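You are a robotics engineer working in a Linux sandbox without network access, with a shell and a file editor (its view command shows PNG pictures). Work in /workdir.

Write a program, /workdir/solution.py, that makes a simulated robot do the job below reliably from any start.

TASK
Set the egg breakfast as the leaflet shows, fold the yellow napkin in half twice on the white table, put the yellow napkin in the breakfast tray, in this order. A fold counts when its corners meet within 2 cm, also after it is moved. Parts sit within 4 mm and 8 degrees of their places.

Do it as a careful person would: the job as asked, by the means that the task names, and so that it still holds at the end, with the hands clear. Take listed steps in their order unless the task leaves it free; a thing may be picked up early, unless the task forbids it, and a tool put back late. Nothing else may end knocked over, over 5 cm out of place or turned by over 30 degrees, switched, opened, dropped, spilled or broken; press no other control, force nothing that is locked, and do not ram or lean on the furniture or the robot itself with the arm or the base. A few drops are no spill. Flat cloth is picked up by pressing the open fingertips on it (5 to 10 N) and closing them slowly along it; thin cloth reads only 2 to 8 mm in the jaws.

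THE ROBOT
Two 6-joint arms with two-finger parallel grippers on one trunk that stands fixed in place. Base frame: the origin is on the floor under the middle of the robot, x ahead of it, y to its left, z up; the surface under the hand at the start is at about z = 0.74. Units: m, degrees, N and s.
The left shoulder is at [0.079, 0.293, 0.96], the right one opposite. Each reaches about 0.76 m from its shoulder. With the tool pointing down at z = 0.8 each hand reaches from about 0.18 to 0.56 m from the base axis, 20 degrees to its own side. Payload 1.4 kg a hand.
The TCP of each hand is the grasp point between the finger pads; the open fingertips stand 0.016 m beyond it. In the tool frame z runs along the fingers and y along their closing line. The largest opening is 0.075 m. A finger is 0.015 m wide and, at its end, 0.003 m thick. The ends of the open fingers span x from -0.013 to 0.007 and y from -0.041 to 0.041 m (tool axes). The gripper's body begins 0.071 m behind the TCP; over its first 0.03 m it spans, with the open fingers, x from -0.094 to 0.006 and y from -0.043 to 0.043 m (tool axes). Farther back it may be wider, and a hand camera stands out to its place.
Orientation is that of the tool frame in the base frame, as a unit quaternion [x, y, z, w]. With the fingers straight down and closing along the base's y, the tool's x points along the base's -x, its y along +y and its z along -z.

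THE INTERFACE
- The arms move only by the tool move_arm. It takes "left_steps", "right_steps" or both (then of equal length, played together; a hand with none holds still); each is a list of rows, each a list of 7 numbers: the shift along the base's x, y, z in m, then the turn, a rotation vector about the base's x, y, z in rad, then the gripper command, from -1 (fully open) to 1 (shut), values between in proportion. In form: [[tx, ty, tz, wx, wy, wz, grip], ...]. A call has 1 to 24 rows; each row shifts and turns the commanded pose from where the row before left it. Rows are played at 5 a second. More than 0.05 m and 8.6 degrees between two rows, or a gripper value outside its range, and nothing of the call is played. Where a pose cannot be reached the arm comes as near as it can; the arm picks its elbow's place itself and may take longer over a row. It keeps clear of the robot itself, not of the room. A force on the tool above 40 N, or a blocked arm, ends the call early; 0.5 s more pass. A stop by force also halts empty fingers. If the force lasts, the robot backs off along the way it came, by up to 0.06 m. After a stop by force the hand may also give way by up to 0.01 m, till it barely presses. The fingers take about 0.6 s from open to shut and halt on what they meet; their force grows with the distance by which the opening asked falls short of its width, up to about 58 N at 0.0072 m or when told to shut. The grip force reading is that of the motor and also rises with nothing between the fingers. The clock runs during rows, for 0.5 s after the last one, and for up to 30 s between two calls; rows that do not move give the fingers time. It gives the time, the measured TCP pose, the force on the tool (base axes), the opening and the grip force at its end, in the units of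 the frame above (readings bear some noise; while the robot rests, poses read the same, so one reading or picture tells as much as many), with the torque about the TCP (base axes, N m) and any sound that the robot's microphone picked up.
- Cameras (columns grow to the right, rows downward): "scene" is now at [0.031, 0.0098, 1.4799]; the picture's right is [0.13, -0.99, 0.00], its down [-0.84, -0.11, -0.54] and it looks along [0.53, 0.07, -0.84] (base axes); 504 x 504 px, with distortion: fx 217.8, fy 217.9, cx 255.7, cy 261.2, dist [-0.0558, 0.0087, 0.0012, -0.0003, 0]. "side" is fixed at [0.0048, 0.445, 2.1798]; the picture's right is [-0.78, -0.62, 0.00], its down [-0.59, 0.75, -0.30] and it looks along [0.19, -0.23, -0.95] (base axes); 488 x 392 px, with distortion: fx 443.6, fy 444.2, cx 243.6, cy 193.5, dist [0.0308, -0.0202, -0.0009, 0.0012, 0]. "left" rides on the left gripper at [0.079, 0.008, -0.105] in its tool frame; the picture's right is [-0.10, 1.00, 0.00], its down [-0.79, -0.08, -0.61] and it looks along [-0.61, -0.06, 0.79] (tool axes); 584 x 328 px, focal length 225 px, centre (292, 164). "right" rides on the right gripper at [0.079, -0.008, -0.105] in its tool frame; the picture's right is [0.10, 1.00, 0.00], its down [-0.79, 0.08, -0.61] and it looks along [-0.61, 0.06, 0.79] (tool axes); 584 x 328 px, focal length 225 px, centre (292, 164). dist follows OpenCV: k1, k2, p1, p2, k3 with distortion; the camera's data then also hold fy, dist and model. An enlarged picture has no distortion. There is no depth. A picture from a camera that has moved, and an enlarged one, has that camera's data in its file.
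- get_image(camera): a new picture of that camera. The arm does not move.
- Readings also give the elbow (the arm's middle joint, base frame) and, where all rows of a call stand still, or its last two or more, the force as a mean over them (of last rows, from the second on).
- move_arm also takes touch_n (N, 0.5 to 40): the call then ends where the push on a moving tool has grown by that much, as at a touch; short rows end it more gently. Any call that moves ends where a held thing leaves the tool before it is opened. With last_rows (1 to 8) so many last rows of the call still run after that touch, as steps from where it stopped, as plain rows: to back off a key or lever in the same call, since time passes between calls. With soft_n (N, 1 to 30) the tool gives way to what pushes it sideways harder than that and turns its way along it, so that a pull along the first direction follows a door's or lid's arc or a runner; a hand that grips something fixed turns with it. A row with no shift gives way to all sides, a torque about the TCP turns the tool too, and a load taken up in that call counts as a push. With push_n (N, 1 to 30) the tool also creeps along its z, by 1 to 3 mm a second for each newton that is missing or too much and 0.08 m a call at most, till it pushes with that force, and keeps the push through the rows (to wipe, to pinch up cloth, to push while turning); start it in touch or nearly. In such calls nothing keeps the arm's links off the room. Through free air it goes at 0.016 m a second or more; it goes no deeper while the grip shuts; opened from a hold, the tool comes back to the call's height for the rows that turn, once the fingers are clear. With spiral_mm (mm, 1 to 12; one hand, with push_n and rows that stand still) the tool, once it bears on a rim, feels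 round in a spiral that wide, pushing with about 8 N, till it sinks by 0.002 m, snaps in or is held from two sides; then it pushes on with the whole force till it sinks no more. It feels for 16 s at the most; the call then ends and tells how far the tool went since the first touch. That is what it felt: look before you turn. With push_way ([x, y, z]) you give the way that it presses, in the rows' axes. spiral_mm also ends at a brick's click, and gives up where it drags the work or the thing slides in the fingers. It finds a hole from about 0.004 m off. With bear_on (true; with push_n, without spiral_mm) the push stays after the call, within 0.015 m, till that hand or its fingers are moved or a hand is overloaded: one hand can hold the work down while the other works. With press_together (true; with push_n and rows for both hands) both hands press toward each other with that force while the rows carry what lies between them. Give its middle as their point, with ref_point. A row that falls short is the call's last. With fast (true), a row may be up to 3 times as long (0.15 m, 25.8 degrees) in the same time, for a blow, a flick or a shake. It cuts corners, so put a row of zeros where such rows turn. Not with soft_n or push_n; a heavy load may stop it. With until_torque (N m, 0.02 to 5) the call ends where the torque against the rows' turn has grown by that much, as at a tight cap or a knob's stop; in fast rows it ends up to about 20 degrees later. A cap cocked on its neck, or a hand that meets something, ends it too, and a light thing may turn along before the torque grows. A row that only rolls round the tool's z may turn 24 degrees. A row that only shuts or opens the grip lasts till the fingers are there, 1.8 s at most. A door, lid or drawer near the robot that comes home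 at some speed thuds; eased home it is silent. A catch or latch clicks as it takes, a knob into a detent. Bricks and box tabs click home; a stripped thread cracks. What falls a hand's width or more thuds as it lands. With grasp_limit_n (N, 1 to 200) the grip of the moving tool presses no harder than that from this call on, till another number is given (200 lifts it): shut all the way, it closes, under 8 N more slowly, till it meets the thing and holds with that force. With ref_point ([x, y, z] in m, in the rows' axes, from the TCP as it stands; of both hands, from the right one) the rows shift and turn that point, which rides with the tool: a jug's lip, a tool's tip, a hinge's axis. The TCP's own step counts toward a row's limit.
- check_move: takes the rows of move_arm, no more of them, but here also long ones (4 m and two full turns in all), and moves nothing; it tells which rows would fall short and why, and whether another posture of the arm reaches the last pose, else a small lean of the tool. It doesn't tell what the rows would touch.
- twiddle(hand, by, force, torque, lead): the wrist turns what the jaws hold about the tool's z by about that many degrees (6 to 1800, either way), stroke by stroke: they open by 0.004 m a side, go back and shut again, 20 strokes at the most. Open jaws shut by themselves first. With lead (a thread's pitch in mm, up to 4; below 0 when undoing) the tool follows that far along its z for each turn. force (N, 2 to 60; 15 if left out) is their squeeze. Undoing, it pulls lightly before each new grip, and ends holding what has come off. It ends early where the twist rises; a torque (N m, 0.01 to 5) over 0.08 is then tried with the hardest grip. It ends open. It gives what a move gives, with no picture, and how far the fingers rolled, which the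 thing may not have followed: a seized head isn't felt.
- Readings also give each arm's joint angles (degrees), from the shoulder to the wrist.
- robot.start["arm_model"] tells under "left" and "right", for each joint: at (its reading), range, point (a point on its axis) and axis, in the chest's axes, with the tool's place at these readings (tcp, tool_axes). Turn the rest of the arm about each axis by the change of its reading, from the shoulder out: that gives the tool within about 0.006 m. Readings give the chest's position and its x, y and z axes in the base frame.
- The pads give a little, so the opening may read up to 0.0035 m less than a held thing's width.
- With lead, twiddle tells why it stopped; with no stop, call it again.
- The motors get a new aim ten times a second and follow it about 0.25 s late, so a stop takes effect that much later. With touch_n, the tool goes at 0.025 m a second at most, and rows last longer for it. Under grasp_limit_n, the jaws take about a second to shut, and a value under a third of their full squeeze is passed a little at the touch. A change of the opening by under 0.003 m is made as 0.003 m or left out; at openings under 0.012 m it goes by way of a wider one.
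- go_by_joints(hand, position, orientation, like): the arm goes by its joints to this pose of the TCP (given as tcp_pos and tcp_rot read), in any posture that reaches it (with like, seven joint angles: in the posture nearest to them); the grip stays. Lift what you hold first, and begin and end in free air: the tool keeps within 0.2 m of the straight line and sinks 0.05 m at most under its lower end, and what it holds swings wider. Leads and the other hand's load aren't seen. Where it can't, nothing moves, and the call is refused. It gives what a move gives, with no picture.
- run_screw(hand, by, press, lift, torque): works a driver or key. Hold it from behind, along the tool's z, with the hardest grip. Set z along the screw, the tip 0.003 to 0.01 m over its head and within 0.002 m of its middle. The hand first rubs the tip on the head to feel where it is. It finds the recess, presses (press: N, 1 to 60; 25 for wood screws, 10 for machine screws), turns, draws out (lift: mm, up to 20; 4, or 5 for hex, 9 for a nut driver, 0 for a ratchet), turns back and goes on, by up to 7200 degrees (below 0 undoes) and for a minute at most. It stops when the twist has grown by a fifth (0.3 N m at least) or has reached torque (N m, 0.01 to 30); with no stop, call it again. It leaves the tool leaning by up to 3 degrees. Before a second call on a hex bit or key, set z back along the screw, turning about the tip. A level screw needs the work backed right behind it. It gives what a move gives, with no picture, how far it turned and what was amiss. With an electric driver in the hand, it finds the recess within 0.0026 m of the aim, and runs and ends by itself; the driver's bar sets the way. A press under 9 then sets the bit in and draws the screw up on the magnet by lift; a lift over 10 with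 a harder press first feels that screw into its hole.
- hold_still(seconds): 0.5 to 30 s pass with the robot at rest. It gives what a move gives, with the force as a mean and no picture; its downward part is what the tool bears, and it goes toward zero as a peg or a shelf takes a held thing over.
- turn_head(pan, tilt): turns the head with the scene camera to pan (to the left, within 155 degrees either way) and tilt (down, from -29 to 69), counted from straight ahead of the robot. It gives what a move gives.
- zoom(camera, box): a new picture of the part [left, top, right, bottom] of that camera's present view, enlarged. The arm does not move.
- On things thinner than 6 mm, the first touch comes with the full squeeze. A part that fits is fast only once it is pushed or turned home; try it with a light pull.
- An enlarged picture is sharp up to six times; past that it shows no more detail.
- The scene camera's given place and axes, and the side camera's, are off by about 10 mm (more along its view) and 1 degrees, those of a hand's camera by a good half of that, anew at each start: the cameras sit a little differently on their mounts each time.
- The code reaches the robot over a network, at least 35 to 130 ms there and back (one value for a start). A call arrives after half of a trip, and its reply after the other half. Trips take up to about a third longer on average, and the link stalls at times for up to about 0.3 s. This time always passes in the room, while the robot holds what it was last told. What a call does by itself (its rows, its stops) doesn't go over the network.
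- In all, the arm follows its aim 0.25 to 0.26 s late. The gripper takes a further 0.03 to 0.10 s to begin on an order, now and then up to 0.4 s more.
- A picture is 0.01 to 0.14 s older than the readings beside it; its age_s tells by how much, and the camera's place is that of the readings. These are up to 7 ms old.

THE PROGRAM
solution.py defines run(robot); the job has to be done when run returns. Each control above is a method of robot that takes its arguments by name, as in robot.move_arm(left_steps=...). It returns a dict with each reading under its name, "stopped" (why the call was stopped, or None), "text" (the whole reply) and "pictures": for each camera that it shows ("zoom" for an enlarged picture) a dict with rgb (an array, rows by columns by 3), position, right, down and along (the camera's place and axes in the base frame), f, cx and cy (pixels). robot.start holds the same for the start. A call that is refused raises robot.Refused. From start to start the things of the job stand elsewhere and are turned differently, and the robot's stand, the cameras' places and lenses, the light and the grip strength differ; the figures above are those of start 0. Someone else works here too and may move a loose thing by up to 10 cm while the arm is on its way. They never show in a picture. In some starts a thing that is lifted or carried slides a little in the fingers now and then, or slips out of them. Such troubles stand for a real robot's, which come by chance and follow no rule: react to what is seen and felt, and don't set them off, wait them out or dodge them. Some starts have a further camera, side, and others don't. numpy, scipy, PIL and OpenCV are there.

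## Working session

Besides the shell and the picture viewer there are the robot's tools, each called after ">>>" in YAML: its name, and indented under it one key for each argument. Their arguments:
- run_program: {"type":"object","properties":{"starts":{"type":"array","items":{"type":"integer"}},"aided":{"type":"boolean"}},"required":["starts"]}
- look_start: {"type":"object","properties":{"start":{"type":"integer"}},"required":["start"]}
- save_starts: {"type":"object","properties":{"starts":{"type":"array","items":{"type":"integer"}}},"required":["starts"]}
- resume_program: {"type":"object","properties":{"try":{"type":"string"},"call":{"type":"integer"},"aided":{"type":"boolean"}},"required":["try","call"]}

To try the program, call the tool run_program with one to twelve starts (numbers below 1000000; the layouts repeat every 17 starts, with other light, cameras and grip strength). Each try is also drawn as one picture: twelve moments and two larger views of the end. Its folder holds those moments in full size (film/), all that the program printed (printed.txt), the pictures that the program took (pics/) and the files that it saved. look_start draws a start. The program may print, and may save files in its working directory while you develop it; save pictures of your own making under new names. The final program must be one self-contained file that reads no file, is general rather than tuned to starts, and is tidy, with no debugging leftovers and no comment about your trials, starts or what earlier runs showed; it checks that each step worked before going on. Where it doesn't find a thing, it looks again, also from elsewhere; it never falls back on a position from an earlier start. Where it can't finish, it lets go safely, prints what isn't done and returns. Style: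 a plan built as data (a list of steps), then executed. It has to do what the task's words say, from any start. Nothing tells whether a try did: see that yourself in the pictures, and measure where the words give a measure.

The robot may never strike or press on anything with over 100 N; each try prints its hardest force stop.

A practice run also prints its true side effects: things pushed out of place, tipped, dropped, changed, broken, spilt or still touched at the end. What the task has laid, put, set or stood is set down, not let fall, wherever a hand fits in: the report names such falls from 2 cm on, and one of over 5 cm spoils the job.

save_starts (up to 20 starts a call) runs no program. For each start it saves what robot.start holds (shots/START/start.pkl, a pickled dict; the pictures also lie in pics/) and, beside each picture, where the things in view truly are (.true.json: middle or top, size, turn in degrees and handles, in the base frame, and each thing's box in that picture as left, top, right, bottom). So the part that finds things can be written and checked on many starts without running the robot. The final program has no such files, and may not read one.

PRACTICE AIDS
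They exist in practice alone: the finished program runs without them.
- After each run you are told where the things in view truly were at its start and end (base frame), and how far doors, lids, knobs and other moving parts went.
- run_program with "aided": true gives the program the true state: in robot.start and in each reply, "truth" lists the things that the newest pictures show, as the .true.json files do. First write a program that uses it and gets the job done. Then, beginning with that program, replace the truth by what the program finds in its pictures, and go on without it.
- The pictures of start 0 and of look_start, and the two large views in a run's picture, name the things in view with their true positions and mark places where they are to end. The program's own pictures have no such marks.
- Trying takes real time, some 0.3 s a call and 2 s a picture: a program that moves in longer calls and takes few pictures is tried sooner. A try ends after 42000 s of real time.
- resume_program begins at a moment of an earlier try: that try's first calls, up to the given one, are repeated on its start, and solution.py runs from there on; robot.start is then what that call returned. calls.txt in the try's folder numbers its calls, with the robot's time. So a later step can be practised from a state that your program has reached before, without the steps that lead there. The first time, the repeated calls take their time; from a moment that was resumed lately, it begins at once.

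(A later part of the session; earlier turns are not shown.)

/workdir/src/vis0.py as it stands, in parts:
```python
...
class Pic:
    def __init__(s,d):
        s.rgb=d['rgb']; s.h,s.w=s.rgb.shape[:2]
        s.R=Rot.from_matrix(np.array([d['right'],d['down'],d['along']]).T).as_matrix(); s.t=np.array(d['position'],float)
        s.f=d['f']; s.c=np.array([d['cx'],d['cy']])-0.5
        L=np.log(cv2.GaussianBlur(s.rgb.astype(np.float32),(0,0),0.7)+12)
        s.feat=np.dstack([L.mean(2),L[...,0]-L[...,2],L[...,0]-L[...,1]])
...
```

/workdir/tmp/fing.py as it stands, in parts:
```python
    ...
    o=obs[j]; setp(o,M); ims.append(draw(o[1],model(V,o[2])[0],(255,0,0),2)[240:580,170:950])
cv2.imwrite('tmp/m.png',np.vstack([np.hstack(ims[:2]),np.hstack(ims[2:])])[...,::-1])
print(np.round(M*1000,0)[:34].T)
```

```bash
cd /workdir; df -h . | tail -1
cat > src/p1_math.py <<'EOF'
"""Sets the egg breakfast, folds the napkin twice and lays it in the tray.

Everything is found by fitting the outlines of known shapes to camera pictures.  Poses are 4 x 4
matrices in the base frame; lengths are metres and angles radians, unless a name says degrees.
"""
import cv2
import numpy as np
from scipy.ndimage import maximum_filter, uniform_filter1d
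from scipy.spatial.transform import Rotation

MM = 1e-3
DEG = np.pi / 180
TABLE = 0.74
X, Y, Z = np.eye(3)


class Trouble(Exception):
    """A step didn't go as planned."""


# ---------------------------------------------------------------- geometry

def unit(v):
    v = np.asarray(v, float)
    return v / (np.linalg.norm(v, axis=-1, keepdims=True) + 1e-12)


def norm(v):
    return float(np.linalg.norm(v))


def wrap(angle):
    return (angle + np.pi) % (2 * np.pi) - np.pi


def heading(v):
    return float(np.arctan2(v[1], v[0]))


def rot(vector):
    return cv2.Rodrigues(np.asarray(vector, float))[0]


def rotvec(matrix):
    return Rotation.from_matrix(matrix[:3, :3]).as_rotvec()


def pose(position=(0, 0, 0), rotation=None):
    T = np.eye(4)
    T[:3, 3] = position
    if rotation is not None:
        T[:3, :3] = rotation
    return T


def inv(T):
    return pose(-T[:3, :3].T @ T[:3, 3], T[:3, :3].T)


def apply(T, points):
    return np.asarray(points) @ T[:3, :3].T + T[:3, 3]


def shifted(T, by):
    return pose(T[:3, 3] + by, T[:3, :3])


def nudge(x, pivot):
    """The motion that turns by x[3:] about the pivot and then shifts by x[:3]."""
    R = rot(x[3:])
    return pose(pivot + x[:3] - R @ pivot, R)


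def motion(T, pivot):
    """The inverse of nudge."""
    return np.r_[apply(T, pivot) - pivot, rotvec(T)]


def blend(A, B, share):
    return nudge(share * motion(B @ inv(A), A[:3, 3]), A[:3, 3]) @ A


def spread(shift, turn):
    """The covariance of a pose from its standard deviations."""
    return np.diag(np.r_[np.ones(3) * shift, np.ones(3) * turn] ** 2)


def pointing(yaw, tilt=0.0, lean=0.0):
    """A tool rotation: fingers down, tipped towards the heading yaw by tilt and to its left by lean."""
    return rot(yaw * Z) @ rot(lean * X) @ rot(-tilt * Y) @ np.diag([-1.0, 1.0, -1.0])


def segment(a, b, n):
    """Points and tangents along a straight edge."""
    a, b = np.asarray(a, float), np.asarray(b, float)
    return np.c_[a + (np.arange(n)[:, None] + 0.5) / n * (b - a), np.tile(unit(b - a), (n, 1))]


def circle(centre, radius, n):
    """Points and tangents round a level circle, anticlockwise."""
    a = np.arange(n) * 2 * np.pi / n
    c, s = np.cos(a), np.sin(a)
    return np.c_[centre + radius * np.c_[c, s, 0 * a], -s, c, 0 * a]


def backwards(edges):
    return edges * [1, 1, 1, -1, -1, -1]

EOF
cat > src/p2_vision.py <<'EOF'

# ---------------------------------------------------------------- pictures and outline fitting

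class Picture:
    """An undistorted picture.  Its channels are log brightness, log red/blue and log red/green."""

    def __init__(self, data):
        self.rgb = data['rgb']
        self.size = np.array(self.rgb.shape[1::-1])
        axes = np.array([data['right'], data['down'], data['along']]).T
        self.reported = pose(data['position'], Rotation.from_matrix(axes).as_matrix())
        self.pose = self.reported
        self.f, self.centre = data['f'], np.array([data['cx'], data['cy']]) - 0.5
        log = np.log(cv2.GaussianBlur(self.rgb.astype(np.float32), (0, 0), 0.7) + 12)
        self.channels = np.dstack([log.mean(2), log[..., 0] - log[..., 2], log[..., 0] - log[..., 1]])
        self.blocked = np.zeros(self.rgb.shape[:2], np.uint8)

    @property
    def eye(self):
        return self.pose[:3, 3]

    def depth(self, points):
        return (points - self.eye) @ self.pose[:3, 2]

    def project(self, points):
        C = (points - self.eye) @ self.pose[:3, :3]
        return C[..., :2] / np.maximum(C[..., 2:], 1e-3) * self.f + self.centre

    def onto(self, pixels, z):
        """Where the pixels' rays meet the level plane at height z."""
        flat = (np.asarray(pixels, float) - self.centre) / self.f
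        rays = flat @ self.pose[:3, :2].T + self.pose[:3, 2]
        return self.eye + rays * ((z - self.eye[2]) / rays[..., 2:])

    def shows(self, pixels, border=3):
        inside = ((pixels > border) & (pixels < self.size - 1 - border)).all(-1)
        at = np.clip(pixels, 0, self.size - 1).astype(int)
        return inside & (self.blocked[at[..., 1], at[..., 0]] == 0)

    def block(self, points, grow=2):
        """Rules out the part of the picture that a convex body covers."""
        points = points[self.depth(points) > 0.01]
        if len(points) > 2:
            hull = cv2.convexHull(np.clip(self.project(points), -3e4, 3e4).astype(np.int32))
            cv2.fillConvexPoly(self.blocked, hull, 1)
            cv2.polylines(self.blocked, [hull], True, 1, 2 * int(grow) + 1)


def sample(image, pixels):
    pixels = pixels.astype(np.float32)
    return cv2.remap(image, pixels[..., 0], pixels[..., 1], cv2.INTER_LINEAR, borderMode=cv2.BORDER_REPLICATE)


# Edges run so that the body is on their left as the camera sees it.  An edge detector gets the steps
# of the channels across an edge, from the body outwards, and tells how much each looks like its edge.

def any_edge(step):
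    return (step[..., 0] / 0.035) ** 2 + (step[..., 1] / 0.03) ** 2


def lit_edge(step):
    return (np.minimum(step[..., 0], -0.3 * step[..., 0]) / 0.03) ** 2


def dark_edge(step):
    return (np.maximum(step[..., 0], 0) / 0.08) ** 2


def gated(step, colour_change):
    """Edges count as far as the colour changes across them in the expected way."""
    return np.clip(5 * uniform_filter1d(colour_change, 5, axis=-1), 0, 1) ** 2 * any_edge(step)


def wood_edge(step):
    return gated(step, (0.17 * step[..., 1] - step[..., 2]) / 0.11)


def blue_edge(step):
    return gated(step, step[..., 1] / 0.3)


def warm_edge(step):
    return gated(step, -step[..., 1] / 0.3)


class Edges:
    """Model edges laid over one picture, with the edge strength found along each one's normal."""

    def __init__(self, picture, T, edges, detector, reach):
        points = apply(T, edges[:, :3])
        pixels = picture.project(points)
        seen = picture.shows(pixels) & (picture.depth(points) > 0.02)
        self.picture, self.points, self.pixels = picture, points[seen], pixels[seen]
        self.count = int(seen.sum())
        if self.count:
            along = unit(picture.project(self.points + 1e-4 * edges[seen, 3:] @ T[:3, :3].T) - self.pixels)
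            self.normal = np.c_[-along[:, 1], along[:, 0]]
            stops = np.arange(-reach - 0.5, reach + 1)
            across = self.pixels[:, None] + stops[:, None] * self.normal[:, None]
            values = sum(sample(picture.channels, across + k * along[:, None]) for k in (-1.5, 0, 1.5)) / 3
            self.offsets = stops[1:] - 0.5
            self.strength = detector(np.diff(values, axis=1)) * picture.shows(across[:, 1:], 1)

    def pull(self, x, pivot, width):
        """Normal equations that draw the edges, moved by x, to the picture's edges nearby."""
        picture, points = self.picture, apply(nudge(x, pivot), self.points)
        pixels = picture.project(points)
        offset = ((pixels - self.pixels) * self.normal).sum(1)
        weights = self.strength * np.exp(-0.5 * ((self.offsets - offset[:, None]) / width) ** 2)
        total = weights.sum(1)
        miss = weights @ self.offsets / (total + 1e-12) - offset
        trust = total / (total + 1) / (1 + (2 * miss / width) ** 2)
        inward = -((pixels - picture.centre) * self.normal).sum(1)
        gradient = np.c_[picture.f * self.normal, inward] @ picture.pose[:3, :3].T / picture.depth(points)[:, None]
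        J = np.c_[gradient, np.cross(points - pivot - x[:3], gradient)]
        return J.T @ (J * trust[:, None]), J.T @ (trust * miss), trust.sum()


class Fit:
    """A shape's pose, refined from T by its edges in some pictures.

    The covariance is that of a motion about the pivot.  The search starts `within` so many metres of
    the model's edges.  support is the share of the visible model edges that the pictures bear out.
    """

    def __init__(self, shape, pictures, T, covariance, within, pivot=None):
        self.pivot = T[:3, 3] if pivot is None else pivot
        prior, x = np.linalg.inv(covariance), np.zeros(6)
        self.information, self.support, self.count = np.zeros((6, 6)), 0.0, 0
        scales = [p.f / max(float(p.depth(T[:3, 3])), 0.1) for p in pictures]
        width = within / 2
        while True:
            widths = [max(width * scale, 1.2) for scale in scales]
            now = nudge(x, self.pivot) @ T
            sets = [(Edges(p, now, edges, detector, int(2.5 * w + 2)), w) for p, w in zip(pictures, widths)
                    for edges, detector in shape.edges(apply(inv(now), p.eye))]
            sets = [(edges, w) for edges, w in sets if edges.count]
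            if not sets:
                break
            start, pivot_now = x.copy(), self.pivot + x[:3]
            for _ in range(5):
                pulls = [(edges.pull(x - start, pivot_now, w), 1 / w ** 2) for edges, w in sets]
                self.information = sum(p[0] * weight for p, weight in pulls)
                drive = sum(p[1] * weight for p, weight in pulls)
                x = x + np.linalg.solve(self.information + prior, drive - prior @ x)
            self.count = sum(edges.count for edges, _ in sets)
            self.support = sum(p[2] for p, _ in pulls) / self.count
            if max(widths) <= 1.2:
                break
            width /= 2
        self.x, self.pose = x, nudge(x, self.pivot) @ T
        self.covariance = np.linalg.inv(self.information + prior)
        self.strain = float(x @ prior @ x)

EOF
cat > src/p3_shapes.py <<'EOF'

# ---------------------------------------------------------------- the shapes of the things

def facing(edges, eye, up=Z):
    """Turns edges of a face round if the camera sees that face from behind."""
    return edges if (eye - edges[0, :3]) @ up > 0 else backwards(edges)


def rectangle(x0, x1, y0, y1, z, step):
    corners = np.array([[x0, y0, z], [x1, y0, z], [x1, y1, z], [x0, y1, z]])
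    return [segment(a, b, max(2, int(norm(b - a) / step))) for a, b in zip(corners, np.roll(corners, -1, 0))]


class Tray:
    """The breakfast tray: y runs towards its row of rings, and z from its underside."""
    HALF, HEIGHT, FLOOR, WALL = np.array([120, 172]) * MM, 22 * MM, 6 * MM, 8 * MM
    RING_Y, RING_TOP, RING_WALL = 135 * MM, 11.5 * MM, 3.8 * MM
    RINGS = [(-84 * MM, 19.7 * MM), (-27 * MM, 16.7 * MM), (27 * MM, 16.7 * MM), (84 * MM, 19.7 * MM)]
    REST_X, REST_Y, REST_SEAT, REST_TOP = 22 * MM, 80 * MM, 14 * MM, 19 * MM
    DIVIDER, DIVIDER_TOP = (50 * MM, 56 * MM), 14 * MM
    BED = np.array([0, -57, 6]) * MM

    def __init__(self, rings=True):
        self.rings = rings

    def edges(self, eye):
        (w, l), outline = self.HALF, []
        for low, high in zip(rectangle(-w, w, -l, l, 0, 7 * MM), rectangle(-w, w, -l, l, self.HEIGHT, 7 * MM)):
            outline.append(low if (eye - low[0, :3]) @ np.cross(low[0, 3:], Z) > 0 else high)
        sets = [(np.vstack(outline), wood_edge)]
        if self.rings:
            tops = []
            for x, radius in self.RINGS:
                centre = np.array([x, self.RING_Y, self.RING_TOP])
                tops += [circle(centre, radius + self.RING_WALL, 40), backwards(circle(centre, radius, 36))]
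            tops = np.vstack(tops)
            at_rim = tops[:, :3] + (eye - tops[:, :3]) * (self.HEIGHT - self.RING_TOP) / (eye[2] - self.RING_TOP)
            sets.append((tops[(np.abs(at_rim[:, :2]) < self.HALF - self.WALL - MM).all(1)], lit_edge))
        return sets


class Turned:
    """A body of revolution about z, given by the radii and heights (mm) of its profile from the foot up."""

    def __init__(self, profile, detector, lines=(), smooth=False):
        self.r, self.h = np.array(profile, float).T * MM
        self.radius, self.height, self.detector, self.lines = self.r.max(), self.h[-1], detector, lines
        lengths = np.r_[0, np.cumsum(np.hypot(np.diff(self.r), np.diff(self.h)))]
        s = np.linspace(0, lengths[-1], 1 + int(lengths[-1] / (1.5 * MM)))
        r, h = np.interp(s, lengths, self.r), np.interp(s, lengths, self.h)
        self.side = np.c_[r[1:] + r[:-1], h[1:] + h[:-1]] / 2, unit(np.c_[np.diff(h), -np.diff(r)])
        self.rims = [] if smooth else [circle(h * Z, r, 60) for r, h in zip(self.r, self.h) if r > 0.45 * self.radius]
        self.surface = np.vstack([circle(h * Z, r, 16)[:, :3] for r, h in zip(r[::3], h[::3])] +
                                 [circle(self.height * Z, self.r[-1], 16)[:, :3]])

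    def distance(self, points):
        """Roughly how far the points lie outside the body."""
        z = points[..., 2]
        out = np.hypot(points[..., 0], points[..., 1]) - np.interp(z, self.h, self.r)
        over = np.maximum(-z, z - self.height)
        return np.where((out > 0) & (over > 0), np.hypot(out, over), np.maximum(out, over))

    def clear(self, edges, eye, steps):
        rays = unit(edges[:, :3] - eye)
        return self.distance(edges[:, None, :3] + steps[:, None] * rays[:, None]).min(1) > -0.12 * MM

    def outline(self, eye):
        (r, h), (nr, nh) = self.side[0].T, self.side[1].T
        cosine = (r - nh * (eye[2] - h) / np.maximum(nr, 1e-3)) / max(np.hypot(eye[0], eye[1]), 1e-6)
        r, h, nr, nh, cosine = (v[np.abs(cosine) < 1] for v in (r, h, nr, nh, cosine))
        found = []
        for sign in (-1, 1):
            angle = heading(eye) + sign * np.arccos(cosine)
            out = np.c_[np.cos(angle), np.sin(angle), 0 * angle]
            points = out * r[:, None] + h[:, None] * Z
            found.append(np.c_[points, unit(np.cross(eye - points, out * nr[:, None] + nh[:, None] * Z))])
        found += [facing(rim, eye) for rim in self.rims]
        found = np.vstack(found)
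        steps = np.array([0.7, 1.5, 3, 6, 10, 15, 21, 28, 36]) * MM
        return found[self.clear(found, eye, np.r_[-steps, steps])]

    def edges(self, eye):
        sets = [(self.outline(eye), self.detector)]
        for r, h in self.lines:
            line = circle(h * MM * Z, r * MM, 48)
            sets.append((line[self.clear(line, eye, -np.array([1, 3, 8, 20]) * MM)], any_edge))
        return sets


class Egg(Turned):
    def __init__(self, detector, waist=24.5, power=2.0):
        a = np.linspace(-np.pi / 2, np.pi / 2, 61)
        h = 28.5 * (1 + np.sin(a))
        r = np.cos(a) * (1 - 0.15 * np.sin(a))
        super().__init__(np.c_[21 * r / r.max(), h], detector, smooth=True)

    def outline(self, eye):
        """Points spread evenly round the outline, found as the hull of the surface seen from the eye."""
        view = unit(eye - self.height / 2 * Z)
        across = unit(np.cross(view, Z + 1e-3 * X))
        angles = np.arange(64) * np.pi / 32
        ways = np.cos(angles)[:, None] * across + np.sin(angles)[:, None] * np.cross(view, across)
        normals = unit(ways + view * self.radius / norm(eye - self.height / 2 * Z))
        level = np.hypot(normals[:, 0], normals[:, 1])
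        k = (level[:, None] * self.r + normals[:, 2:] * self.h).argmax(1)
        points = np.c_[unit(normals[:, :2]) * self.r[k, None], self.h[k]]
        return np.c_[points, unit(np.cross(eye - points, normals))]


CUP = Turned([(19, 0), (19, 5), (7.5, 10), (7.5, 15), (22.7, 31), (23.5, 40.5), (22.3, 42)], blue_edge, [(19.7, 42)])
SHAKER = [(15.5, 0), (16, 0.7), (16, 49), (12, 55), (6, 56)]
SALT, PEPPER = Turned(SHAKER, any_edge, [(16, 44)]), Turned(SHAKER, any_edge, [(16, 44)])
BROWN_EGG, WHITE_EGG = Egg(any_edge), Egg(any_edge)


class Fingers:
    """The outline of the fingers as the hand's own camera sees it, in the tool frame."""
    BACK = np.array([[6, 2.66, 15.5], [5.4, 7.58, -9.8], [5.6, 22.03, -45]]) * MM
    HULL = np.array([[7, 0, 16], [7, 3, 16], [-5, 0, 16], [-13, 0, 8], [-42, 0, -20], [7, 7.6, -10]]) * MM
    ROOT = np.array([[7, 0, -10], [7, 7.6, -10], [-32, 0, -10], [7, 23, -45], [7, 25, -70], [7, -40, -70],
                     [-94, 0, -60], [-94, 23, -70], [-42, 0, -20]]) * MM

    def __init__(self, gap):
        self.gap = gap

    def both(self, points):
        return [(points + self.gap / 2 * Y) * [1, side, 1] for side in (-1, 1)]

    def edges(self, eye):
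        found = []
        for side, (tip, knee, root) in zip((-1, 1), self.both(self.BACK)):
            end = np.array([6 * MM, side * (self.gap / 2 + 1.5 * MM), 16 * MM])
            edges = np.vstack([segment(root, knee, 18)[3:-1], segment(knee, tip, 10)[1:-1],
                               segment(end + side * 0.5 * MM * Y, end - side * 0.5 * MM * Y, 3)])
            found.append(edges if side > 0 else backwards(edges))
        return [(np.vstack(found), dark_edge)]

EOF
cat > src/off.py <<'EOF'
# offline helpers
import glob, json, pickle, sys, time
exec(''.join(open(f).read() for f in sorted(glob.glob('/workdir/src/p[0-9]*.py'))))
np.set_printoptions(precision=2,suppress=True,linewidth=220)
def loadd(f):
    d=json.load(open(f.replace('.png','.json'))); d['rgb']=cv2.imread(f)[...,::-1].copy(); return d
def load(f): return Picture(loadd(f))
def draw(p,P,col=(255,0,255),k=1,im=None):
    im=cv2.resize(p.rgb,None,fx=k,fy=k,interpolation=cv2.INTER_CUBIC) if im is None else im
    P=P[p.depth(P)>0.01]
    for u in (p.project(P)+.5)*k-.5:
        if 0<=u[0]<im.shape[1]-2 and 0<=u[1]<im.shape[0]-2: x,y=int(u[0]+.5),int(u[1]+.5); im[y:y+2,x:x+2]=col
    return im
def overlay(p,shape,T,col=(255,0,255),k=1,im=None):
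    return draw(p,apply(T,np.vstack([e for e,_ in shape.edges(apply(inv(T),p.eye))])[:,:3]),col,k,im)
def grid(ims,cols,f='tmp/m.png',scale=1):
    h=max(i.shape[0] for i in ims); w=max(i.shape[1] for i in ims); rows=-(-len(ims)//cols)
    M=np.zeros((rows*h,cols*w,3),np.uint8)
    for k,i in enumerate(ims): M[k//cols*h:k//cols*h+i.shape[0],k%cols*w:k%cols*w+i.shape[1]]=i
    cv2.imwrite(f,cv2.resize(M,None,fx=scale,fy=scale,interpolation=cv2.INTER_AREA)[...,::-1])
EOF
cat > tmp/a.py <<'EOF'
exec(open('src/off.py').read())
T0=pose((.46,-.02,TABLE),rot(-96*DEG*Z))
d='runs/007_start0/pics/'
print(sorted(f[-13:] for f in glob.glob(d+'*.png')))
ims=[]
for full,zs in(('028',('029','030')),('033',('034','035')),('037',('038','039'))):
    P=[load(d+full+'_right.png')]; t=time.time()
    f=Fit(Tray(),P,T0,spread(.01,.05),.012,pivot=P[0].eye+.13*P[0].pose[:3,2]); print(f.x*[1e3,1e3,1e3,57,57,57],f.support,f.count,time.time()-t)
    P=[load(d+z+'_zoom.png') for z in zs]+P
    f=Fit(Tray(),P,f.pose,spread(.003,.02),.002); print(f.x*[1e3,1e3,1e3,57,57,57],f.support,f.count)
    ims+=[overlay(p,Tray(),f.pose,(0,255,255)) for p in P]
grid(ims,3)
EOF
python3 tmp/a.py
```

```text
/dev/vda        252G  1.5G   80G   2% /
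['/000_left.png', '/000_side.png', '/004_zoom.png', '/005_zoom.png', '/006_zoom.png', '/008_zoom.png', '/012_zoom.png', '/016_zoom.png', '/019_zoom.png', '/023_zoom.png', '/024_zoom.png', '/025_zoom.png', '/029_zoom.png', '/030_zoom.png', '/034_zoom.png', '/035_zoom.png', '/038_zoom.png', '/039_zoom.png', '000_right.png', '000_scene.png', '003_right.png', '011_right.png', '015_right.png', '018_right.png', '022_right.png', '028_right.png', '033_right.png', '037_right.png']
[ 2.56  5.64  7.71  2.32 -2.68 -3.33] 0.6678304319881572 367 0.03775215148925781
[-0.14  0.29  0.24 -0.02  0.07 -0.18] 0.5874629293210605 786
[ 2.68  7.76  1.5   0.94 -2.13 -3.2 ] 0.744042726115377 389 0.02416086196899414
[-0.28  0.08 -0.17 -0.05 -0.28 -0.08] 0.695500262483439 741
[-0.97  9.25  1.58  1.34 -1.76 -2.9 ] 0.6494577179310839 348 0.02387237548828125
[-0.07  0.24  0.28 -0.13  0.03 -0.16] 0.5814182038403563 725
```

```bash
cd /workdir; ls; ls src runs; cat src/p1_math.py
```

```text
mont.py
pics
runs
shots
solution.py
src
start0
tmp
runs:
002_start0
003_start0
004_start0
005_start0
006_start0
006_start14
006_start8
007_start0

src:
e1.py
e2.py
e3.py
e4.py
e5.py
exp_base.py
kin.py
off.py
p1_math.py
p2_vision.py
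p3_shapes.py
vis0.py
"""Sets the egg breakfast, folds the napkin twice and lays it in the tray.

Everything is found by fitting the outlines of known shapes to camera pictures.  Poses are 4 x 4
matrices in the base frame; lengths are metres and angles radians, unless a name says degrees.
"""
import cv2
import numpy as np
from scipy.ndimage import maximum_filter, uniform_filter1d
from scipy.spatial.transform import Rotation

MM = 1e-3
DEG = np.pi / 180
TABLE = 0.74
X, Y, Z = np.eye(3)


class Trouble(Exception):
    """A step didn't go as planned."""


# ---------------------------------------------------------------- geometry

def unit(v):
    v = np.asarray(v, float)
    return v / (np.linalg.norm(v, axis=-1, keepdims=True) + 1e-12)


def norm(v):
    return float(np.linalg.norm(v))


def wrap(angle):
    return (angle + np.pi) % (2 * np.pi) - np.pi


def heading(v):
    return float(np.arctan2(v[1], v[0]))


def rot(vector):
    return cv2.Rodrigues(np.asarray(vector, float))[0]


def rotvec(matrix):
    return Rotation.from_matrix(matrix[:3, :3]).as_rotvec()


def pose(position=(0, 0, 0), rotation=None):
    T = np.eye(4)
    T[:3, 3] = position
    if rotation is not None:
        T[:3, :3] = rotation
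    return T


def inv(T):
    return pose(-T[:3, :3].T @ T[:3, 3], T[:3, :3].T)


def apply(T, points):
    return np.asarray(points) @ T[:3, :3].T + T[:3, 3]


def shifted(T, by):
    return pose(T[:3, 3] + by, T[:3, :3])


def nudge(x, pivot):
    """The motion that turns by x[3:] about the pivot and then shifts by x[:3]."""
    R = rot(x[3:])
    return pose(pivot + x[:3] - R @ pivot, R)


def motion(T, pivot):
    """The inverse of nudge."""
    return np.r_[apply(T, pivot) - pivot, rotvec(T)]


def blend(A, B, share):
    return nudge(share * motion(B @ inv(A), A[:3, 3]), A[:3, 3]) @ A


def spread(shift, turn):
    """The covariance of a pose from its standard deviations."""
    return np.diag(np.r_[np.ones(3) * shift, np.ones(3) * turn] ** 2)


def pointing(yaw, tilt=0.0, lean=0.0):
    """A tool rotation: fingers down, tipped towards the heading yaw by tilt and to its left by lean."""
    return rot(yaw * Z) @ rot(lean * X) @ rot(-tilt * Y) @ np.diag([-1.0, 1.0, -1.0])


def segment(a, b, n):
    """Points and tangents along a straight edge."""
    a, b = np.asarray(a, float), np.asarray(b, float)
    return np.c_[a + (np.arange(n)[:, None] + 0.5) / n * (b - a), np.tile(unit(b - a), (n, 1))]


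def circle(centre, radius, n):
    """Points and tangents round a level circle, anticlockwise."""
    a = np.arange(n) * 2 * np.pi / n
    c, s = np.cos(a), np.sin(a)
    return np.c_[centre + radius * np.c_[c, s, 0 * a], -s, c, 0 * a]


def backwards(edges):
    return edges * [1, 1, 1, -1, -1, -1]
```

```bash
cd /workdir; cat src/p2_vision.py; cat src/p3_shapes.py; cat src/off.py
```

```text
# ---------------------------------------------------------------- pictures and outline fitting

class Picture:
    """An undistorted picture.  Its channels are log brightness, log red/blue and log red/green."""

    def __init__(self, data):
        self.rgb = data['rgb']
        self.size = np.array(self.rgb.shape[1::-1])
        axes = np.array([data['right'], data['down'], data['along']]).T
        self.reported = pose(data['position'], Rotation.from_matrix(axes).as_matrix())
        self.pose = self.reported
        self.f, self.centre = data['f'], np.array([data['cx'], data['cy']]) - 0.5
        log = np.log(cv2.GaussianBlur(self.rgb.astype(np.float32), (0, 0), 0.7) + 12)
        self.channels = np.dstack([log.mean(2), log[..., 0] - log[..., 2], log[..., 0] - log[..., 1]])
        self.blocked = np.zeros(self.rgb.shape[:2], np.uint8)

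    @property
    def eye(self):
        return self.pose[:3, 3]

    def depth(self, points):
        return (points - self.eye) @ self.pose[:3, 2]

    def project(self, points):
        C = (points - self.eye) @ self.pose[:3, :3]
        return C[..., :2] / np.maximum(C[..., 2:], 1e-3) * self.f + self.centre

    def onto(self, pixels, z):
        """Where the pixels' rays meet the level plane at height z."""
        flat = (np.asarray(pixels, float) - self.centre) / self.f
        rays = flat @ self.pose[:3, :2].T + self.pose[:3, 2]
        return self.eye + rays * ((z - self.eye[2]) / rays[..., 2:])

    def shows(self, pixels, border=3):
        inside = ((pixels > border) & (pixels < self.size - 1 - border)).all(-1)
        at = np.clip(pixels, 0, self.size - 1).astype(int)
        return inside & (self.blocked[at[..., 1], at[..., 0]] == 0)

    def block(self, points, grow=2):
        """Rules out the part of the picture that a convex body covers."""
        points = points[self.depth(points) > 0.01]
        if len(points) > 2:
            hull = cv2.convexHull(np.clip(self.project(points), -3e4, 3e4).astype(np.int32))
            cv2.fillConvexPoly(self.blocked, hull, 1)
            cv2.polylines(self.blocked, [hull], True, 1, 2 * int(grow) + 1)


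def sample(image, pixels):
    pixels = pixels.astype(np.float32)
    return cv2.remap(image, pixels[..., 0], pixels[..., 1], cv2.INTER_LINEAR, borderMode=cv2.BORDER_REPLICATE)


# Edges run so that the body is on their left as the camera sees it.  An edge detector gets the steps
# of the channels across an edge, from the body outwards, and tells how much each looks like its edge.

def any_edge(step):
    return (step[..., 0] / 0.035) ** 2 + (step[..., 1] / 0.03) ** 2


def lit_edge(step):
    return (np.minimum(step[..., 0], -0.3 * step[..., 0]) / 0.03) ** 2


def dark_edge(step):
    return (np.maximum(step[..., 0], 0) / 0.08) ** 2


def gated(step, colour_change):
    """Edges count as far as the colour changes across them in the expected way."""
    return np.clip(5 * uniform_filter1d(colour_change, 5, axis=-1), 0, 1) ** 2 * any_edge(step)


def wood_edge(step):
    return gated(step, (0.17 * step[..., 1] - step[..., 2]) / 0.11)


def blue_edge(step):
    return gated(step, step[..., 1] / 0.3)


def warm_edge(step):
    return gated(step, -step[..., 1] / 0.3)


class Edges:
    """Model edges laid over one picture, with the edge strength found along each one's normal."""

    def __init__(self, picture, T, edges, detector, reach):
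        points = apply(T, edges[:, :3])
        pixels = picture.project(points)
        seen = picture.shows(pixels) & (picture.depth(points) > 0.02)
        self.picture, self.points, self.pixels = picture, points[seen], pixels[seen]
        self.count = int(seen.sum())
        if self.count:
            along = unit(picture.project(self.points + 1e-4 * edges[seen, 3:] @ T[:3, :3].T) - self.pixels)
            self.normal = np.c_[-along[:, 1], along[:, 0]]
            stops = np.arange(-reach - 0.5, reach + 1)
            across = self.pixels[:, None] + stops[:, None] * self.normal[:, None]
            values = sum(sample(picture.channels, across + k * along[:, None]) for k in (-1.5, 0, 1.5)) / 3
            self.offsets = stops[1:] - 0.5
            self.strength = detector(np.diff(values, axis=1)) * picture.shows(across[:, 1:], 1)

    def pull(self, x, pivot, width):
        """Normal equations that draw the edges, moved by x, to the picture's edges nearby."""
        picture, points = self.picture, apply(nudge(x, pivot), self.points)
        pixels = picture.project(points)
        offset = ((pixels - self.pixels) * self.normal).sum(1)
        weights = self.strength * np.exp(-0.5 * ((self.offsets - offset[:, None]) / width) ** 2)
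        total = weights.sum(1)
        miss = weights @ self.offsets / (total + 1e-12) - offset
        trust = total / (total + 1) / (1 + (2 * miss / width) ** 2)
        inward = -((pixels - picture.centre) * self.normal).sum(1)
        gradient = np.c_[picture.f * self.normal, inward] @ picture.pose[:3, :3].T / picture.depth(points)[:, None]
        J = np.c_[gradient, np.cross(points - pivot - x[:3], gradient)]
        return J.T @ (J * trust[:, None]), J.T @ (trust * miss), trust.sum()


class Fit:
    """A shape's pose, refined from T by its edges in some pictures.

    The covariance is that of a motion about the pivot.  The search starts `within` so many metres of
    the model's edges.  support is the share of the visible model edges that the pictures bear out.
    """

    def __init__(self, shape, pictures, T, covariance, within, pivot=None):
        self.pivot = T[:3, 3] if pivot is None else pivot
        prior, x = np.linalg.inv(covariance), np.zeros(6)
        self.information, self.support, self.count = np.zeros((6, 6)), 0.0, 0
        scales = [p.f / max(float(p.depth(T[:3, 3])), 0.1) for p in pictures]
        width = within / 2
        while True:
            widths = [max(width * scale, 1.2) for scale in scales]
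            now = nudge(x, self.pivot) @ T
            sets = [(Edges(p, now, edges, detector, int(2.5 * w + 2)), w) for p, w in zip(pictures, widths)
                    for edges, detector in shape.edges(apply(inv(now), p.eye))]
            sets = [(edges, w) for edges, w in sets if edges.count]
            if not sets:
                break
            start, pivot_now = x.copy(), self.pivot + x[:3]
            for _ in range(5):
                pulls = [(edges.pull(x - start, pivot_now, w), 1 / w ** 2) for edges, w in sets]
                self.information = sum(p[0] * weight for p, weight in pulls)
                drive = sum(p[1] * weight for p, weight in pulls)
                x = x + np.linalg.solve(self.information + prior, drive - prior @ x)
            self.count = sum(edges.count for edges, _ in sets)
            self.support = sum(p[2] for p, _ in pulls) / self.count
            if max(widths) <= 1.2:
                break
            width /= 2
        self.x, self.pose = x, nudge(x, self.pivot) @ T
        self.covariance = np.linalg.inv(self.information + prior)
        self.strain = float(x @ prior @ x)


# ---------------------------------------------------------------- the shapes of the things

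def facing(edges, eye, up=Z):
    """Turns edges of a face round if the camera sees that face from behind."""
    return edges if (eye - edges[0, :3]) @ up > 0 else backwards(edges)


def rectangle(x0, x1, y0, y1, z, step):
    corners = np.array([[x0, y0, z], [x1, y0, z], [x1, y1, z], [x0, y1, z]])
    return [segment(a, b, max(2, int(norm(b - a) / step))) for a, b in zip(corners, np.roll(corners, -1, 0))]


class Tray:
    """The breakfast tray: y runs towards its row of rings, and z from its underside."""
    HALF, HEIGHT, FLOOR, WALL = np.array([120, 172]) * MM, 22 * MM, 6 * MM, 8 * MM
    RING_Y, RING_TOP, RING_WALL = 135 * MM, 11.5 * MM, 3.8 * MM
    RINGS = [(-84 * MM, 19.7 * MM), (-27 * MM, 16.7 * MM), (27 * MM, 16.7 * MM), (84 * MM, 19.7 * MM)]
    REST_X, REST_Y, REST_SEAT, REST_TOP = 22 * MM, 80 * MM, 14 * MM, 19 * MM
    DIVIDER, DIVIDER_TOP = (50 * MM, 56 * MM), 14 * MM
    BED = np.array([0, -57, 6]) * MM

    def __init__(self, rings=True):
        self.rings = rings

    def edges(self, eye):
        (w, l), outline = self.HALF, []
        for low, high in zip(rectangle(-w, w, -l, l, 0, 7 * MM), rectangle(-w, w, -l, l, self.HEIGHT, 7 * MM)):
            outline.append(low if (eye - low[0, :3]) @ np.cross(low[0, 3:], Z) > 0 else high)
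        sets = [(np.vstack(outline), wood_edge)]
        if self.rings:
            tops = []
            for x, radius in self.RINGS:
                centre = np.array([x, self.RING_Y, self.RING_TOP])
                tops += [circle(centre, radius + self.RING_WALL, 40), backwards(circle(centre, radius, 36))]
            tops = np.vstack(tops)
            at_rim = tops[:, :3] + (eye - tops[:, :3]) * (self.HEIGHT - self.RING_TOP) / (eye[2] - self.RING_TOP)
            sets.append((tops[(np.abs(at_rim[:, :2]) < self.HALF - self.WALL - MM).all(1)], lit_edge))
        return sets


class Turned:
    """A body of revolution about z, given by the radii and heights (mm) of its profile from the foot up."""

    def __init__(self, profile, detector, lines=(), smooth=False):
        self.r, self.h = np.array(profile, float).T * MM
        self.radius, self.height, self.detector, self.lines = self.r.max(), self.h[-1], detector, lines
        lengths = np.r_[0, np.cumsum(np.hypot(np.diff(self.r), np.diff(self.h)))]
        s = np.linspace(0, lengths[-1], 1 + int(lengths[-1] / (1.5 * MM)))
        r, h = np.interp(s, lengths, self.r), np.interp(s, lengths, self.h)
        self.side = np.c_[r[1:] + r[:-1], h[1:] + h[:-1]] / 2, unit(np.c_[np.diff(h), -np.diff(r)])
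        self.rims = [] if smooth else [circle(h * Z, r, 60) for r, h in zip(self.r, self.h) if r > 0.45 * self.radius]
        self.surface = np.vstack([circle(h * Z, r, 16)[:, :3] for r, h in zip(r[::3], h[::3])] +
                                 [circle(self.height * Z, self.r[-1], 16)[:, :3]])

    def distance(self, points):
        """Roughly how far the points lie outside the body."""
        z = points[..., 2]
        out = np.hypot(points[..., 0], points[..., 1]) - np.interp(z, self.h, self.r)
        over = np.maximum(-z, z - self.height)
        return np.where((out > 0) & (over > 0), np.hypot(out, over), np.maximum(out, over))

    def clear(self, edges, eye, steps):
        rays = unit(edges[:, :3] - eye)
        return self.distance(edges[:, None, :3] + steps[:, None] * rays[:, None]).min(1) > -0.12 * MM

    def outline(self, eye):
        (r, h), (nr, nh) = self.side[0].T, self.side[1].T
        cosine = (r - nh * (eye[2] - h) / np.maximum(nr, 1e-3)) / max(np.hypot(eye[0], eye[1]), 1e-6)
        r, h, nr, nh, cosine = (v[np.abs(cosine) < 1] for v in (r, h, nr, nh, cosine))
        found = []
        for sign in (-1, 1):
            angle = heading(eye) + sign * np.arccos(cosine)
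            out = np.c_[np.cos(angle), np.sin(angle), 0 * angle]
            points = out * r[:, None] + h[:, None] * Z
            found.append(np.c_[points, unit(np.cross(eye - points, out * nr[:, None] + nh[:, None] * Z))])
        found += [facing(rim, eye) for rim in self.rims]
        found = np.vstack(found)
        steps = np.array([0.7, 1.5, 3, 6, 10, 15, 21, 28, 36]) * MM
        return found[self.clear(found, eye, np.r_[-steps, steps])]

    def edges(self, eye):
        sets = [(self.outline(eye), self.detector)]
        for r, h in self.lines:
            line = circle(h * MM * Z, r * MM, 48)
            sets.append((line[self.clear(line, eye, -np.array([1, 3, 8, 20]) * MM)], any_edge))
        return sets


class Egg(Turned):
    def __init__(self, detector, waist=24.5, power=2.0):
        a = np.linspace(-np.pi / 2, np.pi / 2, 61)
        h = 28.5 * (1 + np.sin(a))
        r = np.cos(a) * (1 - 0.15 * np.sin(a))
        super().__init__(np.c_[21 * r / r.max(), h], detector, smooth=True)

    def outline(self, eye):
        """Points spread evenly round the outline, found as the hull of the surface seen from the eye."""
        view = unit(eye - self.height / 2 * Z)
        across = unit(np.cross(view, Z + 1e-3 * X))
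        angles = np.arange(64) * np.pi / 32
        ways = np.cos(angles)[:, None] * across + np.sin(angles)[:, None] * np.cross(view, across)
        normals = unit(ways + view * self.radius / norm(eye - self.height / 2 * Z))
        level = np.hypot(normals[:, 0], normals[:, 1])
        k = (level[:, None] * self.r + normals[:, 2:] * self.h).argmax(1)
        points = np.c_[unit(normals[:, :2]) * self.r[k, None], self.h[k]]
        return np.c_[points, unit(np.cross(eye - points, normals))]


CUP = Turned([(19, 0), (19, 5), (7.5, 10), (7.5, 15), (22.7, 31), (23.5, 40.5), (22.3, 42)], blue_edge, [(19.7, 42)])
SHAKER = [(15.5, 0), (16, 0.7), (16, 49), (12, 55), (6, 56)]
SALT, PEPPER = Turned(SHAKER, any_edge, [(16, 44)]), Turned(SHAKER, any_edge, [(16, 44)])
BROWN_EGG, WHITE_EGG = Egg(any_edge), Egg(any_edge)


class Fingers:
    """The outline of the fingers as the hand's own camera sees it, in the tool frame."""
    BACK = np.array([[6, 2.66, 15.5], [5.4, 7.58, -9.8], [5.6, 22.03, -45]]) * MM
    HULL = np.array([[7, 0, 16], [7, 3, 16], [-5, 0, 16], [-13, 0, 8], [-42, 0, -20], [7, 7.6, -10]]) * MM
    ROOT = np.array([[7, 0, -10], [7, 7.6, -10], [-32, 0, -10], [7, 23, -45], [7, 25, -70], [7, -40, -70],
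                     [-94, 0, -60], [-94, 23, -70], [-42, 0, -20]]) * MM

    def __init__(self, gap):
        self.gap = gap

    def both(self, points):
        return [(points + self.gap / 2 * Y) * [1, side, 1] for side in (-1, 1)]

    def edges(self, eye):
        found = []
        for side, (tip, knee, root) in zip((-1, 1), self.both(self.BACK)):
            end = np.array([6 * MM, side * (self.gap / 2 + 1.5 * MM), 16 * MM])
            edges = np.vstack([segment(root, knee, 18)[3:-1], segment(knee, tip, 10)[1:-1],
                               segment(end + side * 0.5 * MM * Y, end - side * 0.5 * MM * Y, 3)])
            found.append(edges if side > 0 else backwards(edges))
        return [(np.vstack(found), dark_edge)]

# offline helpers
import glob, json, pickle, sys, time
exec(''.join(open(f).read() for f in sorted(glob.glob('/workdir/src/p[0-9]*.py'))))
np.set_printoptions(precision=2,suppress=True,linewidth=220)
def loadd(f):
    d=json.load(open(f.replace('.png','.json'))); d['rgb']=cv2.imread(f)[...,::-1].copy(); return d
def load(f): return Picture(loadd(f))
def draw(p,P,col=(255,0,255),k=1,im=None):
    im=cv2.resize(p.rgb,None,fx=k,fy=k,interpolation=cv2.INTER_CUBIC) if im is None else im
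    P=P[p.depth(P)>0.01]
    for u in (p.project(P)+.5)*k-.5:
        if 0<=u[0]<im.shape[1]-2 and 0<=u[1]<im.shape[0]-2: x,y=int(u[0]+.5),int(u[1]+.5); im[y:y+2,x:x+2]=col
    return im
def overlay(p,shape,T,col=(255,0,255),k=1,im=None):
    return draw(p,apply(T,np.vstack([e for e,_ in shape.edges(apply(inv(T),p.eye))])[:,:3]),col,k,im)
def grid(ims,cols,f='tmp/m.png',scale=1):
    h=max(i.shape[0] for i in ims); w=max(i.shape[1] for i in ims); rows=-(-len(ims)//cols)
    M=np.zeros((rows*h,cols*w,3),np.uint8)
    for k,i in enumerate(ims): M[k//cols*h:k//cols*h+i.shape[0],k%cols*w:k%cols*w+i.shape[1]]=i
    cv2.imwrite(f,cv2.resize(M,None,fx=scale,fy=scale,interpolation=cv2.INTER_AREA)[...,::-1])
```

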